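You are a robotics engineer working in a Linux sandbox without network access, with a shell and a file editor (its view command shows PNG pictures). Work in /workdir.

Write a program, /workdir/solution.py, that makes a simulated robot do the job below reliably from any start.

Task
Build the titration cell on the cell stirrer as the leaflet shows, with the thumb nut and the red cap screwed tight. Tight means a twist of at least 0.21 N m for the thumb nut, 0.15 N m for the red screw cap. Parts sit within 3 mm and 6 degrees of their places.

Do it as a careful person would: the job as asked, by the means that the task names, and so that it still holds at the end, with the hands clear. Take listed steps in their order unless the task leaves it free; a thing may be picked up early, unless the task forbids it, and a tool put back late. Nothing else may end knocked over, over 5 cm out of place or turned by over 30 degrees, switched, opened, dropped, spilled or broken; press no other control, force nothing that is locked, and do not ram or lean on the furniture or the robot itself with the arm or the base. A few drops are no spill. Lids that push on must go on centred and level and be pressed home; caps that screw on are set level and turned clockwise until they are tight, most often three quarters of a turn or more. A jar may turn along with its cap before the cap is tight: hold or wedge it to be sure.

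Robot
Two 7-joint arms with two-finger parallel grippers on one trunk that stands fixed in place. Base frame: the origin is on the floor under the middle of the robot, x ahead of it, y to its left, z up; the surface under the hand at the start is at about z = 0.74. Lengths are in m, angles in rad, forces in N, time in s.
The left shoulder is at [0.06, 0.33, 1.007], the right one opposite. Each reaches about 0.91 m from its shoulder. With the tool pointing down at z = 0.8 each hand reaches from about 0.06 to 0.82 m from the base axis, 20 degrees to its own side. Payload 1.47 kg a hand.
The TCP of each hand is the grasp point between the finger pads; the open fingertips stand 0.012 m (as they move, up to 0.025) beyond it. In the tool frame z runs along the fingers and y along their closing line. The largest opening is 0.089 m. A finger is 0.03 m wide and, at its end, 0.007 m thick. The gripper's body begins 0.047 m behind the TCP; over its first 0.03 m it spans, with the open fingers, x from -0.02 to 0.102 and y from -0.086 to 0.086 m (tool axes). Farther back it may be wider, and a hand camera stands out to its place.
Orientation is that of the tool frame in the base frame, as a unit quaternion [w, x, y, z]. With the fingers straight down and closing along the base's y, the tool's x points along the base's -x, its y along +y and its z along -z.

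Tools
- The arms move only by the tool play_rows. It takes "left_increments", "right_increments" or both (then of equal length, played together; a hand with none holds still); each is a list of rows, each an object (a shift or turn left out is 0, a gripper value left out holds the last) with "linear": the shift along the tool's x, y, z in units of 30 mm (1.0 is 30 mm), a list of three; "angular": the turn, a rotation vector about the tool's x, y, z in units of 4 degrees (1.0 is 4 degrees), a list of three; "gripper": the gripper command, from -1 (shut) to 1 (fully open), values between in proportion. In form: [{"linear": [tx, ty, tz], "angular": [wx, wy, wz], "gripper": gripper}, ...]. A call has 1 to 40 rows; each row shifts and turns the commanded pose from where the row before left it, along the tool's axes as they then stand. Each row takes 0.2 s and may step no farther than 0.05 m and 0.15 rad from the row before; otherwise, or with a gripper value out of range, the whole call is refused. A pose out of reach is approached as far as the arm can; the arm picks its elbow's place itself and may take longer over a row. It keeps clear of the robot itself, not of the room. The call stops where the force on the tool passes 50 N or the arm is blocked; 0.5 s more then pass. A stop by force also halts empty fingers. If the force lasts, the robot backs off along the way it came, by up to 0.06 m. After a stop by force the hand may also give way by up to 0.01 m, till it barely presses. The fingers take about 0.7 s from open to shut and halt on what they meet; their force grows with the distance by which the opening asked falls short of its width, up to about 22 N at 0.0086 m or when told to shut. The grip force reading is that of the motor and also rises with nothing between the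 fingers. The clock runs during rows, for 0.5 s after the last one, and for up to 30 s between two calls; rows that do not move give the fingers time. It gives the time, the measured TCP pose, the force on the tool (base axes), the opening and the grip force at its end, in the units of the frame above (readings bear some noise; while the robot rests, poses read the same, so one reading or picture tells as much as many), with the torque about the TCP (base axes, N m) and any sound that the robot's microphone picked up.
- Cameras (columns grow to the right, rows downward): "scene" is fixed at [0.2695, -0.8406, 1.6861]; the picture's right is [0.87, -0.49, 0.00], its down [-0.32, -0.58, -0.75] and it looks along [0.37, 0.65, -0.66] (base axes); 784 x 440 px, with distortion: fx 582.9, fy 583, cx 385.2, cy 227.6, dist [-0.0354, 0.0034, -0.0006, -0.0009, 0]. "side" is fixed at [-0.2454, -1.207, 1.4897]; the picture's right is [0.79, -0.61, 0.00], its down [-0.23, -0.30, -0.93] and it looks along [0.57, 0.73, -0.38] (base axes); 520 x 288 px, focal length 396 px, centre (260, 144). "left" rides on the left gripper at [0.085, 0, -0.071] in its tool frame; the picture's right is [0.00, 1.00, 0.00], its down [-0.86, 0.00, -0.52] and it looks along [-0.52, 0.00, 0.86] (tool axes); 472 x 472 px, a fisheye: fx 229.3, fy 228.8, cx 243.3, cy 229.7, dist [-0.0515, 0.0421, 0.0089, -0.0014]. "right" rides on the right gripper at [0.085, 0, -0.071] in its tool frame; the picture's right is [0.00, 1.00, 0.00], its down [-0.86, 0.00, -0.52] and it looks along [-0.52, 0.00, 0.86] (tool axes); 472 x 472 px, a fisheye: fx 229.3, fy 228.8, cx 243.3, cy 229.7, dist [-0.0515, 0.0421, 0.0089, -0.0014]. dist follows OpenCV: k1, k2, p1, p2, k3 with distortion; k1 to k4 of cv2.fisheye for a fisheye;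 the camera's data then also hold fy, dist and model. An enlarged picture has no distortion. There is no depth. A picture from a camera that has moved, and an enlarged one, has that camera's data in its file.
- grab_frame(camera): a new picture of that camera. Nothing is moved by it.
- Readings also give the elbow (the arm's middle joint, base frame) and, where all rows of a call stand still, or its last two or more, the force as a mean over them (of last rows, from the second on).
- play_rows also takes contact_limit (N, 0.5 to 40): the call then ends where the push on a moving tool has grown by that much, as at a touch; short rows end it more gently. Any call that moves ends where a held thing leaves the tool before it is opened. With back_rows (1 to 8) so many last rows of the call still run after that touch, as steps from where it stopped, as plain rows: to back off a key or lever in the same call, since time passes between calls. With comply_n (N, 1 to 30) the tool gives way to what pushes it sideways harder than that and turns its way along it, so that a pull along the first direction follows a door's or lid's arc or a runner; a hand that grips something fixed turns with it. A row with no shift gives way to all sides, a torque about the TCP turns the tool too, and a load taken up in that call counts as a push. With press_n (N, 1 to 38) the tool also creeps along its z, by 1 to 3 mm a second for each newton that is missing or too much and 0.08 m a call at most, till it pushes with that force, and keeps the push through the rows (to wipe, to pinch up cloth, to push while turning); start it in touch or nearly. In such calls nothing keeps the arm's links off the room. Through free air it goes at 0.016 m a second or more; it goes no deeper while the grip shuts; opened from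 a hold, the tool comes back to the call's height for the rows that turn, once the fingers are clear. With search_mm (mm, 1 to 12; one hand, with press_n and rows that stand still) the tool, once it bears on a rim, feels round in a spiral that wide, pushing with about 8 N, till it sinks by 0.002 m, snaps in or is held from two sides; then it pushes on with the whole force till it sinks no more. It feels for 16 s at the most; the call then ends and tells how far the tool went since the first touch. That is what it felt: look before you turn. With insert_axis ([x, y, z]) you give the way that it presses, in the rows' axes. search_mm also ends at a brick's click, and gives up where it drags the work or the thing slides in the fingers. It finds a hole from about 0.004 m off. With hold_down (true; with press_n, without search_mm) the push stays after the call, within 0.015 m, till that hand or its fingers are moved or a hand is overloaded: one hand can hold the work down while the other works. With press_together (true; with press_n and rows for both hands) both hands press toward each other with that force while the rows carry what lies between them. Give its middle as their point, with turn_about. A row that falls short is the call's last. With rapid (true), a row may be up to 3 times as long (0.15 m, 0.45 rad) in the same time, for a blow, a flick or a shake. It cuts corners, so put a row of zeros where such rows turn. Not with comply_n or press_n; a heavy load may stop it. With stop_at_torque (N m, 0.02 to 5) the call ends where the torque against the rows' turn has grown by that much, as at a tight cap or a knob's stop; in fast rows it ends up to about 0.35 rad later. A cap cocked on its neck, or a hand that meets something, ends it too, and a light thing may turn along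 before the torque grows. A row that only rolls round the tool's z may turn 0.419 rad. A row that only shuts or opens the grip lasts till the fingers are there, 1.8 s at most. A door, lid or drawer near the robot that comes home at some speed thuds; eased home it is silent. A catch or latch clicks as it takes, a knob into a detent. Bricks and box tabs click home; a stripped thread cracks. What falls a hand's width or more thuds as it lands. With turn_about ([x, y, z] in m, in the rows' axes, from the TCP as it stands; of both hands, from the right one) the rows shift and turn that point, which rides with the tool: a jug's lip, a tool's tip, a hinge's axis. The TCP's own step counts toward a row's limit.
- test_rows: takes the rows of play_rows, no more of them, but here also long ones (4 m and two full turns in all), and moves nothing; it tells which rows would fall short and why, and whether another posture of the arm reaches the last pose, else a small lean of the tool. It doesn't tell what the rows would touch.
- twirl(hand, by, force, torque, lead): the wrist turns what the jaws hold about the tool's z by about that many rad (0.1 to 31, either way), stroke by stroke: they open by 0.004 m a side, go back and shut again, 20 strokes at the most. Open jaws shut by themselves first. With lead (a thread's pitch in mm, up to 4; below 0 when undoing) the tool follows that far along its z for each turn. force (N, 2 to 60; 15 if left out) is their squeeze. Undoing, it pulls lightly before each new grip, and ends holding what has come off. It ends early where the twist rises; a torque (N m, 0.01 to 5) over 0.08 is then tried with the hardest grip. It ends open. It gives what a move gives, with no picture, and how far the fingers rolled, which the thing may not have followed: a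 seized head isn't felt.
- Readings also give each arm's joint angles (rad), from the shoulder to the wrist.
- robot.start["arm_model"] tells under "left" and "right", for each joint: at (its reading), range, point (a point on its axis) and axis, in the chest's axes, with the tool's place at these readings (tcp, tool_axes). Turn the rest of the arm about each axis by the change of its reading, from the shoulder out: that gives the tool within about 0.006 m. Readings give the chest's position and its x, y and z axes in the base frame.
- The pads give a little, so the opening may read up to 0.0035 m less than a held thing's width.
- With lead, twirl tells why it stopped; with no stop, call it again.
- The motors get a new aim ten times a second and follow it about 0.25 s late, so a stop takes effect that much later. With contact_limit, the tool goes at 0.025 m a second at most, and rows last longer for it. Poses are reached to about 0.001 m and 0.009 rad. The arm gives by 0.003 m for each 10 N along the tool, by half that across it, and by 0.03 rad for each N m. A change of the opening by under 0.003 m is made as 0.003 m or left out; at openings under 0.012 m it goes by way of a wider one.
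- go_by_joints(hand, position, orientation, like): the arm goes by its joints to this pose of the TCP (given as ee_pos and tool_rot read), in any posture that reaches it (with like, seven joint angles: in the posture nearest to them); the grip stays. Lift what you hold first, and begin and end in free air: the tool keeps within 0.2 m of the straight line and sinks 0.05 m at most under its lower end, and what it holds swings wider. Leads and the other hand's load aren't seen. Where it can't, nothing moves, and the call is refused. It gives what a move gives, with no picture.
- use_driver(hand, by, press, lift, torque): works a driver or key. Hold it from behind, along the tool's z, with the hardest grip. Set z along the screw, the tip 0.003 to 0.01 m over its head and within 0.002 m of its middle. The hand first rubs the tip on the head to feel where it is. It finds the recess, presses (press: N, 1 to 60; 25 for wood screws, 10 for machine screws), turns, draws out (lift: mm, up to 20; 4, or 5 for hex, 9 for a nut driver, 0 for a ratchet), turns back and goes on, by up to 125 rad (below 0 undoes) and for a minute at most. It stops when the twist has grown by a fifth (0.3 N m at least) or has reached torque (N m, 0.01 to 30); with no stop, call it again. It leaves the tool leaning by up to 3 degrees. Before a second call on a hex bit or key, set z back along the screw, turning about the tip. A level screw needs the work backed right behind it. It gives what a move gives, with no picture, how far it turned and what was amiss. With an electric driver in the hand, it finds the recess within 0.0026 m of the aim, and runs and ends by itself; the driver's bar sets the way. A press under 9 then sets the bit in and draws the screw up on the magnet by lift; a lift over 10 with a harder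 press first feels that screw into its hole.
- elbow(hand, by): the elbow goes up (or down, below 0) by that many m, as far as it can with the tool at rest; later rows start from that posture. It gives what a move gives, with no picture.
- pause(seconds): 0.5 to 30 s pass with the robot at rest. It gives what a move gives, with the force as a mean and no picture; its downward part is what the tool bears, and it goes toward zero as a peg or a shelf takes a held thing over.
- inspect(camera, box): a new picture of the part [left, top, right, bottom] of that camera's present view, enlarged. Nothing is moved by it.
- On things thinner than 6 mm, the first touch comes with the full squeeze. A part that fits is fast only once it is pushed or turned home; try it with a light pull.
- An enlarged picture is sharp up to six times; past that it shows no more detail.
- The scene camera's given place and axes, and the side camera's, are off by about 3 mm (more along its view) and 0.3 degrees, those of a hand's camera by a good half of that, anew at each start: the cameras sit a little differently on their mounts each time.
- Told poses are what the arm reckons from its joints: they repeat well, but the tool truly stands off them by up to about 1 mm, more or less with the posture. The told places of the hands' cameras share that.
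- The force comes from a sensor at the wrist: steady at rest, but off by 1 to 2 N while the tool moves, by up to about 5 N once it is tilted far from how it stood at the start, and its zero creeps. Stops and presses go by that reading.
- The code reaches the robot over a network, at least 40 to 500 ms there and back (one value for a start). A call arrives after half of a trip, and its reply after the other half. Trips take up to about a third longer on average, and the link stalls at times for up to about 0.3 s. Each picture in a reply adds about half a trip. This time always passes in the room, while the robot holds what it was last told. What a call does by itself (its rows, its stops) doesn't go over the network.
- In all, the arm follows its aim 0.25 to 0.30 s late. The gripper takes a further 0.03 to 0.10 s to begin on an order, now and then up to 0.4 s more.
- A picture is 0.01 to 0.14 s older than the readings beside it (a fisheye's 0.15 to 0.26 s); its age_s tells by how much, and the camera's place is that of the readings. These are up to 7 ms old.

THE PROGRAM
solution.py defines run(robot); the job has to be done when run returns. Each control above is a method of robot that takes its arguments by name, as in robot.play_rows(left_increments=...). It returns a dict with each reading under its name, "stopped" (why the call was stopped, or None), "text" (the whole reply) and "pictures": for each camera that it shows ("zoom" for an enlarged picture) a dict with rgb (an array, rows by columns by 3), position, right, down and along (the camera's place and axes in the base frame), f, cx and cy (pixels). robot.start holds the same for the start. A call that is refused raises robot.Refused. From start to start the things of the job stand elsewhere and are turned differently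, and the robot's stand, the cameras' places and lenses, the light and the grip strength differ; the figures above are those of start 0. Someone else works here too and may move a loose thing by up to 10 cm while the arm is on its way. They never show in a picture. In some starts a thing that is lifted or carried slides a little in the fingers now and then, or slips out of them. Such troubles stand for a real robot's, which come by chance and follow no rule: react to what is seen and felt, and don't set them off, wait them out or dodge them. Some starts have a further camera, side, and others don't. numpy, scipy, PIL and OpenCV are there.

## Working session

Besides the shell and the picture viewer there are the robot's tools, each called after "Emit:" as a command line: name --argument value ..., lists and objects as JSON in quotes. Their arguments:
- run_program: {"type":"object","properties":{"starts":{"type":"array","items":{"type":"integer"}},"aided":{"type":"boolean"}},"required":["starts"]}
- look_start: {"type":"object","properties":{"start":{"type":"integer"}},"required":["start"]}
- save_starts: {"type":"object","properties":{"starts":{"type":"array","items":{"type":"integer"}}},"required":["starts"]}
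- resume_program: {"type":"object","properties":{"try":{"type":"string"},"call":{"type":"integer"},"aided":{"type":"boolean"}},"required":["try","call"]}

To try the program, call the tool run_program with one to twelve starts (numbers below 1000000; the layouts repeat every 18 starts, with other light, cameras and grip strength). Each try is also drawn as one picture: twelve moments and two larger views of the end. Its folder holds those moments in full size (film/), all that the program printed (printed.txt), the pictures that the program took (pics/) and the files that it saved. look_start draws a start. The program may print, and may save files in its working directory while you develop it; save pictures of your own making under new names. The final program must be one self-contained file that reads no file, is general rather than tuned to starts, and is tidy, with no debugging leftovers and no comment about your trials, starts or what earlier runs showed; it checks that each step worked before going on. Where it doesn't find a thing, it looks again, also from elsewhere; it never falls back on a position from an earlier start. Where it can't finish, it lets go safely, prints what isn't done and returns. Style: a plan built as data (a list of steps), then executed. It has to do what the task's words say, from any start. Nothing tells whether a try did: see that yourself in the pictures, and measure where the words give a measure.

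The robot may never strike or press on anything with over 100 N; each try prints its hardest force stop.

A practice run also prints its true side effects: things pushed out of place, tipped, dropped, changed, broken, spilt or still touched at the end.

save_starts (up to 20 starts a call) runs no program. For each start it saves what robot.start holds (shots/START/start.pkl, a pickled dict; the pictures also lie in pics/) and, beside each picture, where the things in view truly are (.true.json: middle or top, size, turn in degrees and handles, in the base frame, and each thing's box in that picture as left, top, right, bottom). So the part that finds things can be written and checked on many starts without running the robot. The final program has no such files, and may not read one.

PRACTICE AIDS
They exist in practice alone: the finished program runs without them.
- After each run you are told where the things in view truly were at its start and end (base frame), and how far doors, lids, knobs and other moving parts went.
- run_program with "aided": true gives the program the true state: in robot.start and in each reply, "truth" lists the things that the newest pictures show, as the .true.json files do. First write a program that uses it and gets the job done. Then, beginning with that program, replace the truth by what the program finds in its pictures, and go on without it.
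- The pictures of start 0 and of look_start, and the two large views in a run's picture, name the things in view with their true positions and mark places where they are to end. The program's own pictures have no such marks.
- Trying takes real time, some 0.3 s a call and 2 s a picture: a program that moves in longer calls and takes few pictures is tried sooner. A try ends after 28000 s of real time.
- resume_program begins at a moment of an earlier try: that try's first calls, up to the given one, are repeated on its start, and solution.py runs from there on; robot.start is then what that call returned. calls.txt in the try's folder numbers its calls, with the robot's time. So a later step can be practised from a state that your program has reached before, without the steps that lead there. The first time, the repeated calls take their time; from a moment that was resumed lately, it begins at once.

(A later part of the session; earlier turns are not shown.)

View /workdir/runs/002_start0/pics/001_zoom.png

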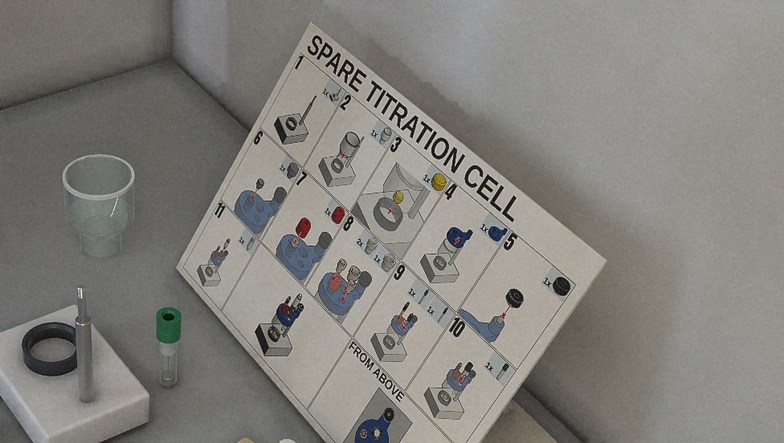

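View /workdir/runs/002_start0/pics/006_zoom.png

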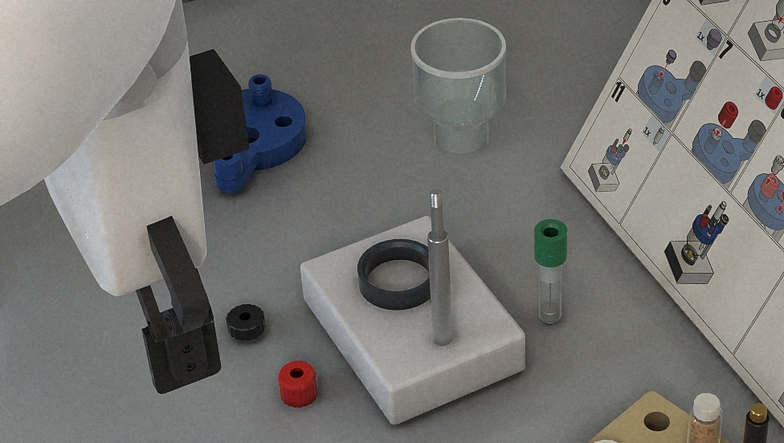

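View /workdir/runs/002_start0/pics/007_zoom.png

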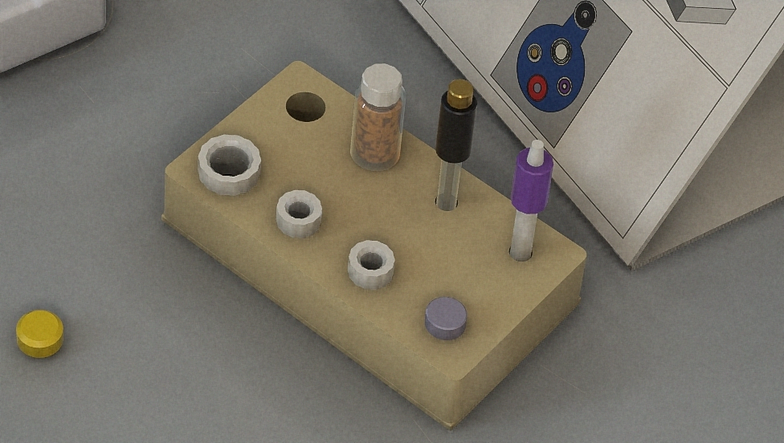

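View /workdir/runs/002_start0/film.png

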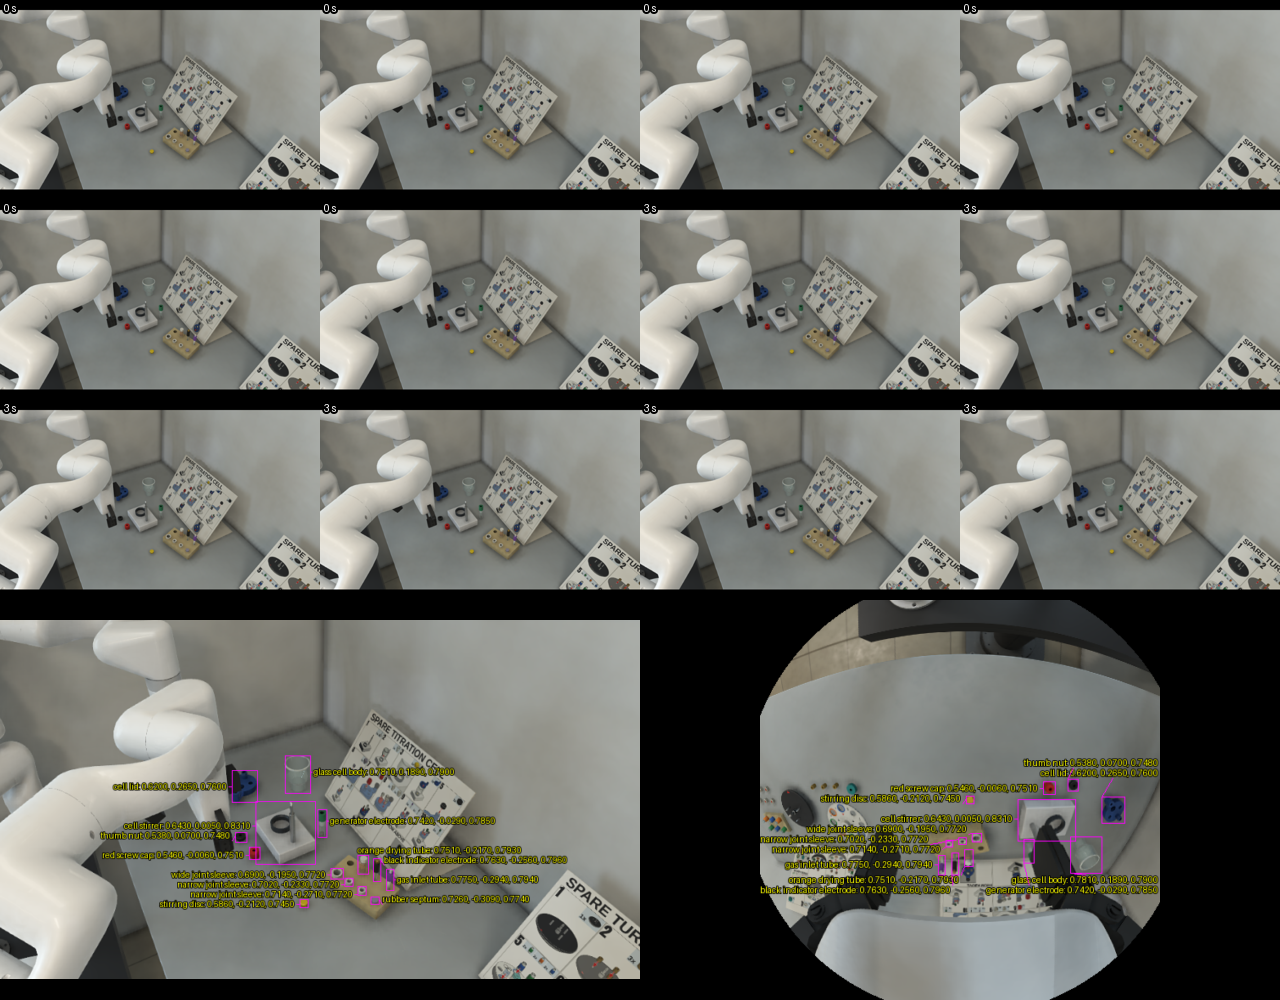

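View /workdir/runs/002_start0/pics/002_zoom.png

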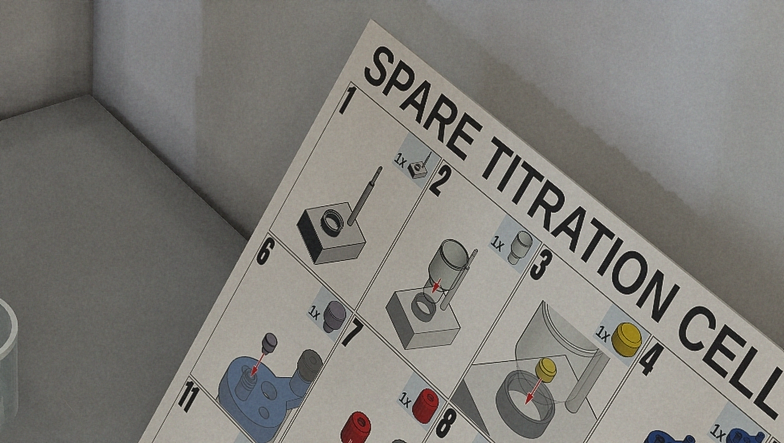

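View /workdir/runs/002_start0/pics/004_zoom.png

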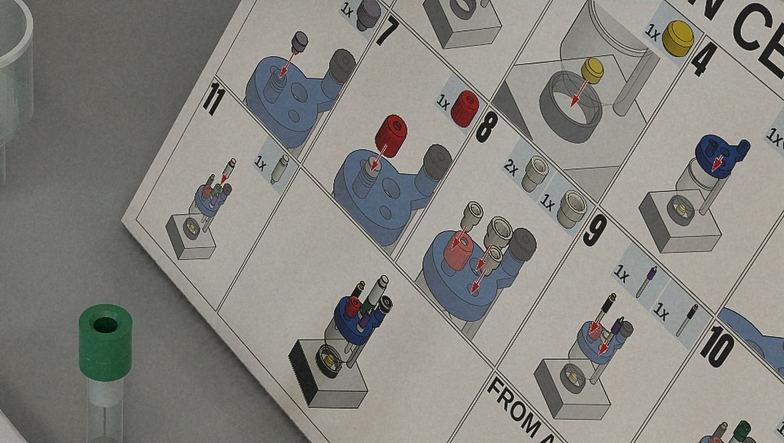

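View /workdir/runs/002_start0/pics/005_zoom.png

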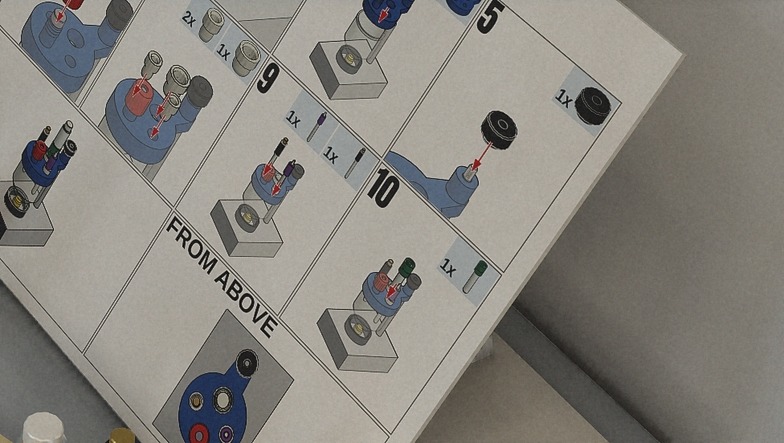

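```bash
cd /workdir; cat > summ.py <<'EOF'
import pickle, json, numpy as np
for s in range(18):
    d=pickle.load(open(f'shots/{s}/start.pkl','rb'))
    th={}
    for c in ['scene','left','right','side']:
        try: t=json.load(open(f'shots/{s}/pics/000_{c}.true.json'))['things']
        except: continue
        for x in t: th[(x['name'],tuple(x['centre']))]=x
    print('start',s,list(d['pictures']),d['left_ee_pos'],d['right_ee_pos'],d['chest position'], 'scene',d['pictures']['scene']['position'], d['pictures']['scene']['rgb'].shape,d['pictures']['left']['rgb'].shape)
    print('   '+'; '.join(f"{k[0][:14]} {x['centre'][0]:.3f},{x['centre'][1]:.3f},{x['foot_top_z'][0]:.3f} {x['yaw']:.0f}" for k,x in th.items()))
EOF
python3 summ.py
```

```text
start 0 ['scene', 'right', 'left', 'side'] [0.4407, 0.1408, 1.0565] [0.4048, -0.2248, 1.0927] [-0.0, 0.0, 1.007] scene [ 0.2695 -0.8406  1.6861] (440, 784, 3) (472, 472, 3)
   cell stirrer 0.643,0.005,0.740 -179; glass cell bod 0.781,0.189,0.740 23; stirring disc 0.586,-0.212,0.740 -86; cell lid 0.620,0.265,0.740 141; rubber septum 0.726,-0.309,0.767 -73; wide joint sle 0.690,-0.195,0.762 -73; narrow joint s 0.702,-0.233,0.762 -73; narrow joint s 0.714,-0.271,0.762 -73; generator elec 0.742,-0.029,0.740 -32; orange drying  0.751,-0.217,0.762 -73; black indicato 0.763,-0.256,0.744 -73; gas inlet tube 0.775,-0.294,0.744 -73; thumb nut 0.538,0.070,0.740 145; red screw cap 0.546,-0.006,0.740 -146
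start 1 ['scene', 'right', 'left', 'side'] [0.4354, 0.1578, 1.0418] [0.4044, -0.2258, 1.1057] [0.0001, -0.0003, 1.0068] scene [ 0.0604 -0.9237  1.6177] (440, 784, 3) (472, 472, 3)
   cell stirrer 0.660,-0.010,0.740 168; glass cell bod 0.456,0.172,0.740 -45; stirring disc 0.685,0.284,0.740 0; cell lid 0.597,0.150,0.740 -77; rubber septum 0.585,-0.275,0.767 -105; wide joint sle 0.617,-0.159,0.762 -105; narrow joint s 0.606,-0.198,0.762 -105; narrow joint s 0.596,-0.236,0.762 -105; generator elec 0.491,-0.212,0.740 41; orange drying  0.657,-0.211,0.762 -105; black indicato 0.646,-0.250,0.744 -105; gas inlet tube 0.635,-0.289,0.744 -105; thumb nut 0.733,0.210,0.740 132; red screw cap 0.530,-0.054,0.740 21; electrode hold 0.626,-0.224,0.740 -105
start 2 ['scene', 'right', 'left', 'side'] [0.4445, 0.1299, 1.0263] [0.4284, -0.2544, 1.0814] [0.0001, 0.0001, 1.0071] scene [ 0.7353 -0.6268  1.3839] (440, 784, 3) (472, 472, 3)
   cell stirrer 0.597,0.020,0.740 -106; glass cell bod 0.441,0.115,0.740 175; stirring disc 0.523,-0.131,0.740 -29; cell lid 0.661,0.195,0.740 -76; rubber septum 0.638,-0.289,0.767 -77; wide joint sle 0.610,-0.172,0.762 -77; narrow joint s 0.619,-0.211,0.762 -77; narrow joint s 0.629,-0.250,0.762 -77; generator elec 0.678,-0.120,0.740 57; orange drying  0.670,-0.199,0.762 -77; black indicato 0.679,-0.238,0.744 -77; gas inlet tube 0.688,-0.277,0.744 -77; thumb nut 0.547,-0.188,0.740 -61; red screw cap 0.382,-0.087,0.740 -180; electrode hold 0.649,-0.225,0.740 -77; turntable knob 0.500,-0.495,0.740 90
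start 3 ['scene', 'right', 'left', 'side'] [0.4278, 0.1765, 1.0756] [0.3558, -0.6003, 1.0728] [-0.0, 0.0, 1.0068] scene [-0.0566 -0.7256  1.4118] (440, 784, 3) (472, 472, 3)
   cell stirrer 0.712,-0.020,0.740 -91; glass cell bod 0.624,0.164,0.740 -164; stirring disc 0.528,-0.098,0.740 179; cell lid 0.557,0.308,0.740 8; rubber septum 0.700,-0.291,0.767 -72; wide joint sle 0.664,-0.176,0.762 -72; narrow joint s 0.676,-0.215,0.762 -72; narrow joint s 0.688,-0.253,0.762 -72; generator elec 0.516,-0.038,0.740 20; orange drying  0.726,-0.199,0.762 -72; black indicato 0.738,-0.237,0.744 -72; gas inlet tube 0.750,-0.275,0.744 -72; thumb nut 0.770,0.193,0.740 -149; red screw cap 0.588,0.069,0.740 31; brass spacer 0.590,-0.605,0.740 90; brass spacer 0.590,-0.555,0.740 90
start 4 ['scene', 'right', 'left', 'side'] [0.3876, 0.0564, 1.075] [0.4077, -0.2193, 1.0251] [0.0, 0.0, 1.0069] scene [ 0.7846 -0.5307  1.5532] (440, 784, 3) (472, 472, 3)
   cell stirrer 0.386,-0.149,0.740 114; glass cell bod 0.383,0.099,0.740 38; stirring disc 0.608,0.143,0.740 132; cell lid 0.469,0.301,0.740 -99; rubber septum 0.565,-0.304,0.767 -99; wide joint sle 0.582,-0.185,0.762 -99; narrow joint s 0.576,-0.225,0.762 -99; narrow joint s 0.571,-0.265,0.762 -99; generator elec 0.678,-0.075,0.740 149; orange drying  0.628,-0.233,0.762 -99; black indicato 0.622,-0.272,0.744 -99; gas inlet tube 0.616,-0.312,0.744 -99; thumb nut 0.407,-0.036,0.740 164; red screw cap 0.605,0.025,0.740 -106; electrode hold 0.599,-0.249,0.740 -99; turntable knob 0.500,-0.495,0.740 90
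start 5 ['scene', 'right', 'left', 'side'] [0.4366, 0.1519, 1.0081] [0.4223, -0.189, 1.0737] [-0.0001, 0.0001, 1.0069] scene [ 0.4215 -0.4441  1.594 ] (440, 784, 3) (472, 472, 3)
   cell stirrer 0.663,-0.089,0.740 -84; glass cell bod 0.577,0.042,0.740 14; stirring disc 0.481,-0.179,0.740 103; cell lid 0.724,0.242,0.740 -141; rubber septum 0.652,-0.314,0.767 -95; wide joint sle 0.662,-0.195,0.762 -95; narrow joint s 0.658,-0.235,0.762 -95; narrow joint s 0.655,-0.275,0.762 -95; generator elec 0.611,0.145,0.740 -158; orange drying  0.710,-0.239,0.762 -95; black indicato 0.707,-0.279,0.744 -95; gas inlet tube 0.704,-0.319,0.744 -95; thumb nut 0.552,0.152,0.740 -27; red screw cap 0.403,-0.084,0.740 -175; electrode hold 0.683,-0.257,0.740 -95
start 6 ['scene', 'right', 'left', 'side'] [0.4327, 0.1633, 1.039] [0.405, -0.2236, 1.1036] [-0.0001, 0.0001, 1.0072] scene [ 0.4253 -0.7002  1.3717] (440, 784, 3) (472, 472, 3)
   cell stirrer 0.668,-0.079,0.740 -100; glass cell bod 0.689,0.082,0.740 -12; stirring disc 0.539,0.111,0.740 141; cell lid 0.574,0.307,0.740 45; rubber septum 0.615,-0.315,0.767 -98; wide joint sle 0.631,-0.196,0.762 -98; narrow joint s 0.626,-0.236,0.762 -98; narrow joint s 0.621,-0.276,0.762 -98; generator elec 0.470,-0.275,0.740 90; orange drying  0.678,-0.243,0.762 -98; black indicato 0.672,-0.282,0.744 -98; gas inlet tube 0.667,-0.322,0.744 -98; thumb nut 0.507,0.196,0.740 178; red screw cap 0.486,-0.207,0.740 -174; electrode hold 0.649,-0.259,0.740 -98
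start 7 ['scene', 'right', 'left', 'side'] [0.4273, 0.1773, 1.0354] [0.3346, -0.6217, 1.0734] [0.0, -0.0, 1.0069] scene [ 0.3708 -1.      1.4133] (440, 784, 3) (472, 472, 3)
   cell stirrer 0.609,-0.068,0.740 -92; glass cell bod 0.418,0.094,0.740 -56; stirring disc 0.639,0.152,0.740 -39; cell lid 0.750,0.244,0.740 -75; rubber septum 0.668,-0.280,0.767 -114; wide joint sle 0.716,-0.170,0.762 -114; narrow joint s 0.700,-0.206,0.762 -114; narrow joint s 0.684,-0.243,0.762 -114; generator elec 0.588,-0.235,0.740 -61; orange drying  0.748,-0.228,0.762 -114; black indicato 0.731,-0.264,0.744 -114; gas inlet tube 0.715,-0.301,0.744 -114; thumb nut 0.693,0.059,0.740 168; red screw cap 0.476,-0.070,0.740 26; brass spacer 0.540,-0.605,0.740 90; brass spacer 0.540,-0.655,0.740 90
start 8 ['scene', 'right', 'left', 'side'] [0.43, 0.2578, 1.1067] [0.4552, -0.662, 1.0111] [-0.0001, 0.0001, 1.0068] scene [ 0.2247 -0.6591  1.7135] (440, 784, 3) (472, 472, 3)
   cell stirrer 0.658,0.047,0.740 -24; glass cell bod 0.463,0.027,0.740 14; stirring disc 0.605,0.195,0.740 153; cell lid 0.684,0.342,0.740 65; rubber septum 0.616,-0.286,0.767 -100; wide joint sle 0.637,-0.168,0.762 -100; narrow joint s 0.630,-0.207,0.762 -100; narrow joint s 0.623,-0.246,0.762 -100; generator elec 0.499,-0.214,0.740 90; orange drying  0.681,-0.216,0.762 -100; black indicato 0.674,-0.256,0.744 -100; gas inlet tube 0.667,-0.295,0.744 -100; thumb nut 0.495,0.181,0.740 -37; red screw cap 0.558,-0.335,0.740 45; brass spacer 0.490,-0.655,0.740 90; brass spacer 0.490,-0.605,0.740 90
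start 9 ['scene', 'right', 'left', 'side'] [0.3538, 0.1692, 1.0965] [0.3796, -0.0958, 1.071] [0.0001, 0.0, 1.0071] scene [ 0.1936 -1.0018  1.5272] (440, 784, 3) (472, 472, 3)
   cell stirrer 0.583,0.090,0.740 161; glass cell bod 0.378,0.037,0.740 12; stirring disc 0.667,-0.077,0.740 -43; cell lid 0.765,0.276,0.740 66; rubber septum 0.517,-0.286,0.767 -99; wide joint sle 0.536,-0.168,0.762 -99; narrow joint s 0.529,-0.207,0.762 -99; narrow joint s 0.523,-0.247,0.762 -99; generator elec 0.563,-0.356,0.740 -42; orange drying  0.581,-0.216,0.762 -99; black indicato 0.574,-0.255,0.744 -99; gas inlet tube 0.568,-0.295,0.744 -99; thumb nut 0.543,0.252,0.740 -164; red screw cap 0.654,-0.315,0.740 -18; electrode hold 0.552,-0.231,0.740 -99
start 10 ['scene', 'right', 'left', 'side'] [0.4293, 0.173, 1.0608] [0.4559, -0.6614, 1.1005] [0.0, -0.0001, 1.007] scene [ 0.73   -0.912   1.5435] (440, 784, 3) (472, 472, 3)
   cell stirrer 0.429,0.280,0.740 46; glass cell bod 0.587,0.060,0.740 28; stirring disc 0.555,-0.069,0.740 161; cell lid 0.770,0.197,0.740 -121; rubber septum 0.648,-0.322,0.767 -83; wide joint sle 0.633,-0.203,0.762 -83; narrow joint s 0.638,-0.242,0.762 -83; narrow joint s 0.643,-0.282,0.762 -83; generator elec 0.499,0.075,0.740 -150; orange drying  0.690,-0.236,0.762 -83; black indicato 0.695,-0.275,0.744 -83; gas inlet tube 0.700,-0.315,0.744 -83; thumb nut 0.646,-0.096,0.740 57; red screw cap 0.556,-0.215,0.740 -137; brass spacer 0.490,-0.655,0.740 90; brass spacer 0.490,-0.605,0.740 90
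start 11 ['scene', 'right', 'left', 'side'] [0.4213, 0.1925, 1.0319] [0.5416, -0.3242, 0.9987] [-0.0001, 0.0001, 1.007] scene [ 0.8365 -0.6055  1.4037] (440, 784, 3) (472, 472, 3)
   cell stirrer 0.625,-0.033,0.740 -173; glass cell bod 0.555,0.120,0.740 107; stirring disc 0.475,0.022,0.740 -27; cell lid 0.552,0.289,0.740 -127; rubber septum 0.562,-0.326,0.767 -93; wide joint sle 0.568,-0.206,0.762 -93; narrow joint s 0.566,-0.246,0.762 -93; narrow joint s 0.564,-0.286,0.762 -93; generator elec 0.715,-0.291,0.740 -1; orange drying  0.618,-0.249,0.762 -93; black indicato 0.616,-0.288,0.744 -93; gas inlet tube 0.614,-0.328,0.744 -93; thumb nut 0.698,0.094,0.740 -9; red screw cap 0.428,-0.275,0.740 -110; electrode hold 0.591,-0.267,0.740 -93; turntable knob 0.500,-0.495,0.740 90
start 12 ['scene', 'right', 'left', 'side'] [0.4975, 0.0878, 1.0799] [0.4053, -0.2236, 1.0845] [0.0001, -0.0002, 1.0071] scene [ 0.6429 -0.5239  1.5684] (440, 784, 3) (472, 472, 3)
   cell stirrer 0.636,-0.063,0.740 137; glass cell bod 0.431,0.089,0.740 115; stirring disc 0.468,-0.122,0.740 168; cell lid 0.575,0.166,0.740 -12; rubber septum 0.596,-0.359,0.767 -93; wide joint sle 0.602,-0.239,0.762 -93; narrow joint s 0.600,-0.279,0.762 -93; narrow joint s 0.598,-0.319,0.762 -93; generator elec 0.619,0.061,0.740 -113; orange drying  0.652,-0.282,0.762 -93; black indicato 0.650,-0.322,0.744 -93; gas inlet tube 0.648,-0.361,0.744 -93; thumb nut 0.490,-0.011,0.740 -137; red screw cap 0.454,-0.282,0.740 -96; electrode hold 0.625,-0.300,0.740 -93
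start 13 ['scene', 'right', 'left', 'side'] [0.427, 0.1781, 1.069] [0.435, -0.1585, 1.0299] [-0.0001, -0.0, 1.007] scene [ 0.6637 -0.607   1.4274] (440, 784, 3) (472, 472, 3)
   cell stirrer 0.502,-0.011,0.740 -95; glass cell bod 0.563,0.330,0.740 27; stirring disc 0.463,0.118,0.740 -43; cell lid 0.782,0.247,0.740 -87; rubber septum 0.550,-0.292,0.767 -100; wide joint sle 0.571,-0.174,0.762 -100; narrow joint s 0.564,-0.213,0.762 -100; narrow joint s 0.557,-0.253,0.762 -100; generator elec 0.572,-0.108,0.740 62; orange drying  0.615,-0.222,0.762 -100; black indicato 0.608,-0.261,0.744 -100; gas inlet tube 0.602,-0.301,0.744 -100; thumb nut 0.632,0.233,0.740 -134; red screw cap 0.585,0.144,0.740 -107; electrode hold 0.586,-0.237,0.740 -100; cell leaflet 0.815,-0.074,0.740 -95
start 14 ['scene', 'right', 'left', 'side'] [0.4119, 0.2106, 1.0396] [0.4411, -0.1402, 1.0134] [-0.0, -0.0, 1.0071] scene [ 0.2644 -0.6603  1.9119] (440, 784, 3) (472, 472, 3)
   cell stirrer 0.571,0.091,0.740 107; glass cell bod 0.728,0.156,0.740 10; stirring disc 0.729,-0.029,0.740 -131; cell lid 0.720,0.343,0.740 -98; rubber septum 0.540,-0.258,0.767 -105; wide joint sle 0.572,-0.142,0.762 -105; narrow joint s 0.562,-0.181,0.762 -105; narrow joint s 0.551,-0.219,0.762 -105; generator elec 0.449,-0.161,0.740 -32; orange drying  0.612,-0.195,0.762 -105; black indicato 0.601,-0.233,0.744 -105; gas inlet tube 0.590,-0.272,0.744 -105; thumb nut 0.790,0.017,0.740 78; red screw cap 0.661,-0.344,0.740 -46; electrode hold 0.581,-0.207,0.740 -105
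start 15 ['scene', 'right', 'left', 'side'] [0.3614, 0.1505, 1.0896] [0.373, -0.5801, 1.0746] [-0.0001, 0.0001, 1.0071] scene [ 0.8781 -0.8777  1.5133] (440, 784, 3) (472, 472, 3)
   cell stirrer 0.734,0.158,0.740 -109; glass cell bod 0.571,0.126,0.740 130; stirring disc 0.555,0.015,0.740 -60; cell lid 0.747,0.328,0.740 147; rubber septum 0.659,-0.266,0.767 -72; wide joint sle 0.622,-0.152,0.762 -72; narrow joint s 0.634,-0.190,0.762 -72; narrow joint s 0.647,-0.228,0.762 -72; generator elec 0.649,0.019,0.740 33; orange drying  0.684,-0.174,0.762 -72; black indicato 0.696,-0.213,0.744 -72; gas inlet tube 0.708,-0.251,0.744 -72; thumb nut 0.759,0.039,0.740 120; red screw cap 0.659,-0.046,0.740 -160; brass spacer 0.640,-0.605,0.740 90; brass spacer 0.640,-0.555,0.740 90
start 16 ['scene', 'right', 'left', 'side'] [0.4293, 0.1743, 1.0567] [0.4049, -0.2251, 1.0916] [-0.0001, 0.0, 1.0069] scene [ 0.4988 -0.482   1.597 ] (440, 784, 3) (472, 472, 3)
   cell stirrer 0.472,-0.070,0.740 12; glass cell bod 0.680,0.037,0.740 56; stirring disc 0.504,0.277,0.740 154; cell lid 0.770,0.244,0.740 -46; rubber septum 0.593,-0.233,0.767 -116; wide joint sle 0.646,-0.125,0.762 -116; narrow joint s 0.628,-0.161,0.762 -116; narrow joint s 0.611,-0.197,0.762 -116; generator elec 0.718,-0.060,0.740 140; orange drying  0.675,-0.184,0.762 -116; black indicato 0.657,-0.220,0.744 -116; gas inlet tube 0.640,-0.256,0.744 -116; thumb nut 0.480,0.158,0.740 -129; red screw cap 0.550,0.087,0.740 -140; electrode hold 0.643,-0.191,0.740 -116; turntable knob 0.550,-0.445,0.740 90
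start 17 ['scene', 'right', 'left', 'side'] [0.3739, 0.1169, 1.1025] [0.5416, -0.3566, 1.0315] [0.0, -0.0001, 1.007] scene [ 0.1648 -0.6369  1.3648] (440, 784, 3) (472, 472, 3)
   cell stirrer 0.647,-0.106,0.740 -91; glass cell bod 0.442,-0.021,0.740 -156; stirring disc 0.539,0.342,0.740 113; cell lid 0.625,0.136,0.740 -124; rubber septum 0.569,-0.329,0.767 -90; wide joint sle 0.569,-0.209,0.762 -90; narrow joint s 0.569,-0.249,0.762 -90; narrow joint s 0.569,-0.289,0.762 -90; generator elec 0.526,-0.104,0.740 -153; orange drying  0.621,-0.249,0.762 -90; black indicato 0.621,-0.289,0.744 -90; gas inlet tube 0.621,-0.329,0.744 -90; thumb nut 0.377,0.099,0.740 134; red screw cap 0.491,-0.231,0.740 48; electrode hold 0.595,-0.269,0.740 -90; turntable knob 0.500,-0.545,0.740 90
```

```bash
cd /workdir; mkdir -p v; cat > mont.py <<'EOF'
import pickle, numpy as np
from PIL import Image, ImageDraw
for part in range(3):
    W=Image.new('RGB',(784*2,440*3))
    for i in range(6):
        s=part*6+i
        d=pickle.load(open(f'shots/{s}/start.pkl','rb'))
        im=Image.fromarray(d['pictures']['scene']['rgb']); ImageDraw.Draw(im).text((5,5),str(s),fill=(255,0,0))
        W.paste(im,((i%2)*784,(i//2)*440))
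    W.save(f'v/m{part}.png')
for s in range(18):
    d=pickle.load(open(f'shots/{s}/start.pkl','rb'))
    print(s,{c:(p['rgb'].shape,p['f'],p['cx'],p['cy'],p.get('dist')) for c,p in d['pictures'].items() if c in('scene','left','right')}, d['left_joint angles'], d['right_joint angles'], d['left_tool_rot'], d['right_tool_rot'])
EOF
python3 mont.py
```

```text
0 {'scene': ((440, 784, 3), 582.9, 385.2, 227.6, array([-0.0354,  0.0034, -0.0006, -0.0009,  0.    ])), 'right': ((472, 472, 3), 229.3, 243.3, 229.7, array([-0.0515,  0.0421,  0.0089, -0.0014])), 'left': ((472, 472, 3), 229.3, 243.3, 229.7, array([-0.0515,  0.0421,  0.0089, -0.0014]))} [0.822, -0.195, -0.325, 1.981, -0.065, 1.346, -2.625] [1.367, -0.621, -0.756, 2.047, -0.414, 1.573, -2.431] [0.0, 0.0, 1.0, 0.0] [0.001, 0.0, 1.0, -0.001]
1 {'scene': ((440, 784, 3), 582.9, 385.2, 227.6, array([-0.0354,  0.0034, -0.0006, -0.0009,  0.    ])), 'right': ((472, 472, 3), 229.3, 243.3, 229.7, array([-0.0515,  0.0421,  0.0089, -0.0014])), 'left': ((472, 472, 3), 229.3, 243.3, 229.7, array([-0.0515,  0.0421,  0.0089, -0.0014]))} [0.698, -0.23, -0.239, 2.061, -0.056, 1.306, -2.662] [1.382, -0.621, -0.754, 2.007, -0.414, 1.611, -2.431] [0.0, -0.001, 1.0, 0.0] [0.001, -0.001, 1.0, -0.001]
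2 {'scene': ((440, 784, 3), 492.6, 385.2, 227.6, array([-0.0354,  0.0034, -0.0006, -0.0009,  0.    ])), 'right': ((472, 472, 3), 229.3, 243.3, 229.7, array([-0.0515,  0.0421,  0.0089, -0.0014])), 'left': ((472, 472, 3), 229.3, 243.3, 229.7, array([-0.0515,  0.0421,  0.0089, -0.0014]))} [0.859, -0.162, -0.353, 2.035, -0.059, 1.26, -2.613] [1.567, -0.766, -0.918, 2.018, -0.585, 1.641, -2.375] [0.0, 0.0, 1.0, 0.0] [0.0, 0.0, 1.0, 0.0]
3 {'scene': ((440, 784, 3), 582.9, 385.2, 227.6, array([-0.0354,  0.0034, -0.0006, -0.0009,  0.    ])), 'right': ((472, 472, 3), 229.3, 243.3, 229.7, array([-0.0515,  0.0421,  0.0089, -0.0014])), 'left': ((472, 472, 3), 229.3, 243.3, 229.7, array([-0.0515,  0.0421,  0.0089, -0.0014]))} [0.681, -0.279, -0.243, 2.007, -0.066, 1.407, -2.684] [-0.911, -0.269, 0.147, 2.012, 0.038, 1.396, 2.365] [-0.001, 0.0, 1.0, 0.0] [0.0, 0.0, 1.0, 0.0]
4 {'scene': ((440, 784, 3), 446.0, 385.2, 227.6, array([-0.0354,  0.0034, -0.0006, -0.0009,  0.    ])), 'right': ((472, 472, 3), 229.3, 243.3, 229.7, array([-0.0515,  0.0421,  0.0089, -0.0014])), 'left': ((472, 472, 3), 229.3, 243.3, 229.7, array([-0.0515,  0.0421,  0.0089, -0.0014]))} [0.574, -0.178, 0.11, 1.92, 0.019, 1.398, -2.463] [1.36, -0.627, -0.822, 2.231, -0.452, 1.389, -2.412] [0.0, 0.0, 1.0, 0.001] [0.0, 0.0, 1.0, 0.0]
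5 {'scene': ((440, 784, 3), 505.0, 385.2, 227.6, array([-0.0354,  0.0034, -0.0006, -0.0009,  0.    ])), 'right': ((472, 472, 3), 229.3, 243.3, 229.7, array([-0.0515,  0.0421,  0.0089, -0.0014])), 'left': ((472, 472, 3), 229.3, 243.3, 229.7, array([-0.0515,  0.0421,  0.0089, -0.0014]))} [0.693, -0.206, -0.232, 2.135, -0.051, 1.208, -2.658] [1.429, -0.504, -0.822, 2.032, -0.365, 1.475, -2.433] [0.0, 0.0, 1.0, 0.0] [0.0, -0.001, 1.0, 0.0]
6 {'scene': ((440, 784, 3), 519.2, 385.2, 227.6, array([-0.0354,  0.0034, -0.0006, -0.0009,  0.    ])), 'right': ((472, 472, 3), 229.3, 243.3, 229.7, array([-0.0515,  0.0421,  0.0089, -0.0014])), 'left': ((472, 472, 3), 229.3, 243.3, 229.7, array([-0.0515,  0.0421,  0.0089, -0.0014]))} [0.695, -0.246, -0.243, 2.084, -0.061, 1.299, -2.667] [1.372, -0.609, -0.752, 2.011, -0.401, 1.6, -2.436] [0.0, 0.0, 1.0, 0.0] [0.0, -0.001, 1.0, 0.0]
7 {'scene': ((440, 784, 3), 582.9, 385.2, 227.6, array([-0.0354,  0.0034, -0.0006, -0.0009,  0.    ])), 'right': ((472, 472, 3), 229.3, 243.3, 229.7, array([-0.0515,  0.0421,  0.0089, -0.0014])), 'left': ((472, 472, 3), 229.3, 243.3, 229.7, array([-0.0515,  0.0421,  0.0089, -0.0014]))} [0.686, -0.283, -0.257, 2.126, -0.073, 1.292, -2.683] [-0.651, -0.269, -0.141, 2.011, -0.038, 1.396, 2.361] [0.0, 0.0, 1.0, 0.0] [0.0, 0.0, 1.0, 0.0]
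8 {'scene': ((440, 784, 3), 548.3, 385.2, 227.6, array([-0.0354,  0.0034, -0.0006, -0.0009,  0.    ])), 'right': ((472, 472, 3), 229.3, 243.3, 229.7, array([-0.0515,  0.0421,  0.0089, -0.0014])), 'left': ((472, 472, 3), 229.3, 243.3, 229.7, array([-0.0515,  0.0421,  0.0089, -0.0014]))} [1.033, -0.445, -0.642, 1.97, -0.26, 1.536, -2.691] [-0.648, 0.133, -0.056, 1.754, 0.007, 1.257, 2.436] [0.001, -0.001, 1.0, -0.001] [0.0, 0.0, 1.0, 0.0]
9 {'scene': ((440, 784, 3), 582.9, 385.2, 227.6, array([-0.0354,  0.0034, -0.0006, -0.0009,  0.    ])), 'right': ((472, 472, 3), 229.3, 243.3, 229.7, array([-0.0515,  0.0421,  0.0089, -0.0014])), 'left': ((472, 472, 3), 229.3, 243.3, 229.7, array([-0.0515,  0.0421,  0.0089, -0.0014]))} [0.955, -0.518, -0.33, 2.122, -0.164, 1.51, -2.468] [0.84, -0.286, -0.178, 2.032, -0.051, 1.393, -2.463] [0.003, 0.0, 1.0, 0.0] [0.0, 0.0, 1.0, 0.0]
10 {'scene': ((440, 784, 3), 562.0, 385.2, 227.6, array([-0.0354,  0.0034, -0.0006, -0.0009,  0.    ])), 'right': ((472, 472, 3), 229.3, 243.3, 229.7, array([-0.0515,  0.0421,  0.0089, -0.0014])), 'left': ((472, 472, 3), 229.3, 243.3, 229.7, array([-0.0515,  0.0421,  0.0089, -0.0014]))} [0.688, -0.272, -0.248, 2.046, -0.068, 1.361, -2.677] [-0.464, 0.148, -0.262, 1.484, 0.038, 1.517, 2.417] [0.0, -0.001, 1.0, 0.0] [0.0, 0.0, 1.0, 0.0]
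11 {'scene': ((440, 784, 3), 468.0, 385.2, 227.6, array([-0.0354,  0.0034, -0.0006, -0.0009,  0.    ])), 'right': ((472, 472, 3), 229.3, 243.3, 229.7, array([-0.0515,  0.0421,  0.0089, -0.0014])), 'left': ((472, 472, 3), 229.3, 243.3, 229.7, array([-0.0515,  0.0421,  0.0089, -0.0014]))} [0.675, -0.325, -0.269, 2.171, -0.089, 1.286, -2.697] [1.752, -0.525, -1.487, 1.899, -0.541, 1.326, -2.719] [0.0, 0.0, 1.0, 0.0] [0.001, 0.0, 1.0, 0.0]
12 {'scene': ((440, 784, 3), 457.7, 385.2, 227.6, array([-0.0354,  0.0034, -0.0006, -0.0009,  0.    ])), 'right': ((472, 472, 3), 229.3, 243.3, 229.7, array([-0.0515,  0.0421,  0.0089, -0.0014])), 'left': ((472, 472, 3), 229.3, 243.3, 229.7, array([-0.0515,  0.0421,  0.0089, -0.0014]))} [0.243, 0.077, 0.279, 1.63, -0.023, 1.436, -2.618] [1.365, -0.623, -0.764, 2.07, -0.415, 1.552, -2.429] [0.001, -0.001, 1.0, 0.0] [0.0, 0.0, 1.0, 0.0]
13 {'scene': ((440, 784, 3), 500.3, 385.2, 227.6, array([-0.0354,  0.0034, -0.0006, -0.0009,  0.    ])), 'right': ((472, 472, 3), 229.3, 243.3, 229.7, array([-0.0515,  0.0421,  0.0089, -0.0014])), 'left': ((472, 472, 3), 229.3, 243.3, 229.7, array([-0.0515,  0.0421,  0.0089, -0.0014]))} [0.681, -0.286, -0.248, 2.033, -0.07, 1.388, -2.684] [1.449, -0.379, -0.874, 2.087, -0.298, 1.314, -2.456] [0.0, -0.001, 1.0, 0.0] [0.001, -0.001, 1.0, 0.0]
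14 {'scene': ((440, 784, 3), 582.9, 385.2, 227.6, array([-0.0354,  0.0034, -0.0006, -0.0009,  0.    ])), 'right': ((472, 472, 3), 229.3, 243.3, 229.7, array([-0.0515,  0.0421,  0.0089, -0.0014])), 'left': ((472, 472, 3), 229.3, 243.3, 229.7, array([-0.0515,  0.0421,  0.0089, -0.0014]))} [0.661, -0.38, -0.281, 2.192, -0.106, 1.318, -2.716] [1.456, -0.291, -0.892, 2.087, -0.237, 1.248, -2.48] [0.0, 0.0, 1.0, 0.0] [0.0, 0.0, 1.0, 0.0]
15 {'scene': ((440, 784, 3), 582.9, 385.2, 227.6, array([-0.0354,  0.0034, -0.0006, -0.0009,  0.    ])), 'right': ((472, 472, 3), 229.3, 243.3, 229.7, array([-0.0515,  0.0421,  0.0089, -0.0014])), 'left': ((472, 472, 3), 229.3, 243.3, 229.7, array([-0.0515,  0.0421,  0.0089, -0.0014]))} [1.098, -0.48, -0.424, 2.098, -0.192, 1.491, -2.409] [-0.86, -0.269, 0.159, 2.007, 0.044, 1.4, 2.428] [-0.001, 0.0, 1.0, 0.001] [0.0, -0.001, 1.0, 0.0]
16 {'scene': ((440, 784, 3), 519.7, 385.2, 227.6, array([-0.0354,  0.0034, -0.0006, -0.0009,  0.    ])), 'right': ((472, 472, 3), 229.3, 243.3, 229.7, array([-0.0515,  0.0421,  0.0089, -0.0014])), 'left': ((472, 472, 3), 229.3, 243.3, 229.7, array([-0.0515,  0.0421,  0.0089, -0.0014]))} [0.688, -0.276, -0.25, 2.059, -0.072, 1.349, -2.677] [1.365, -0.625, -0.757, 2.053, -0.414, 1.569, -2.431] [0.001, -0.001, 1.0, 0.001] [0.001, 0.0, 1.0, 0.001]
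17 {'scene': ((440, 784, 3), 582.9, 385.2, 227.6, array([-0.0354,  0.0034, -0.0006, -0.0009,  0.    ])), 'right': ((472, 472, 3), 229.3, 243.3, 229.7, array([-0.0515,  0.0421,  0.0089, -0.0014])), 'left': ((472, 472, 3), 229.3, 243.3, 229.7, array([-0.0515,  0.0421,  0.0089, -0.0014]))} [0.777, -0.332, -0.147, 1.983, -0.047, 1.487, -2.498] [-1.789, -0.476, 1.47, 1.819, 0.482, 1.398, 2.719] [0.0, 0.0, 1.0, 0.0] [0.0, 0.0, 1.0, 0.0]
```

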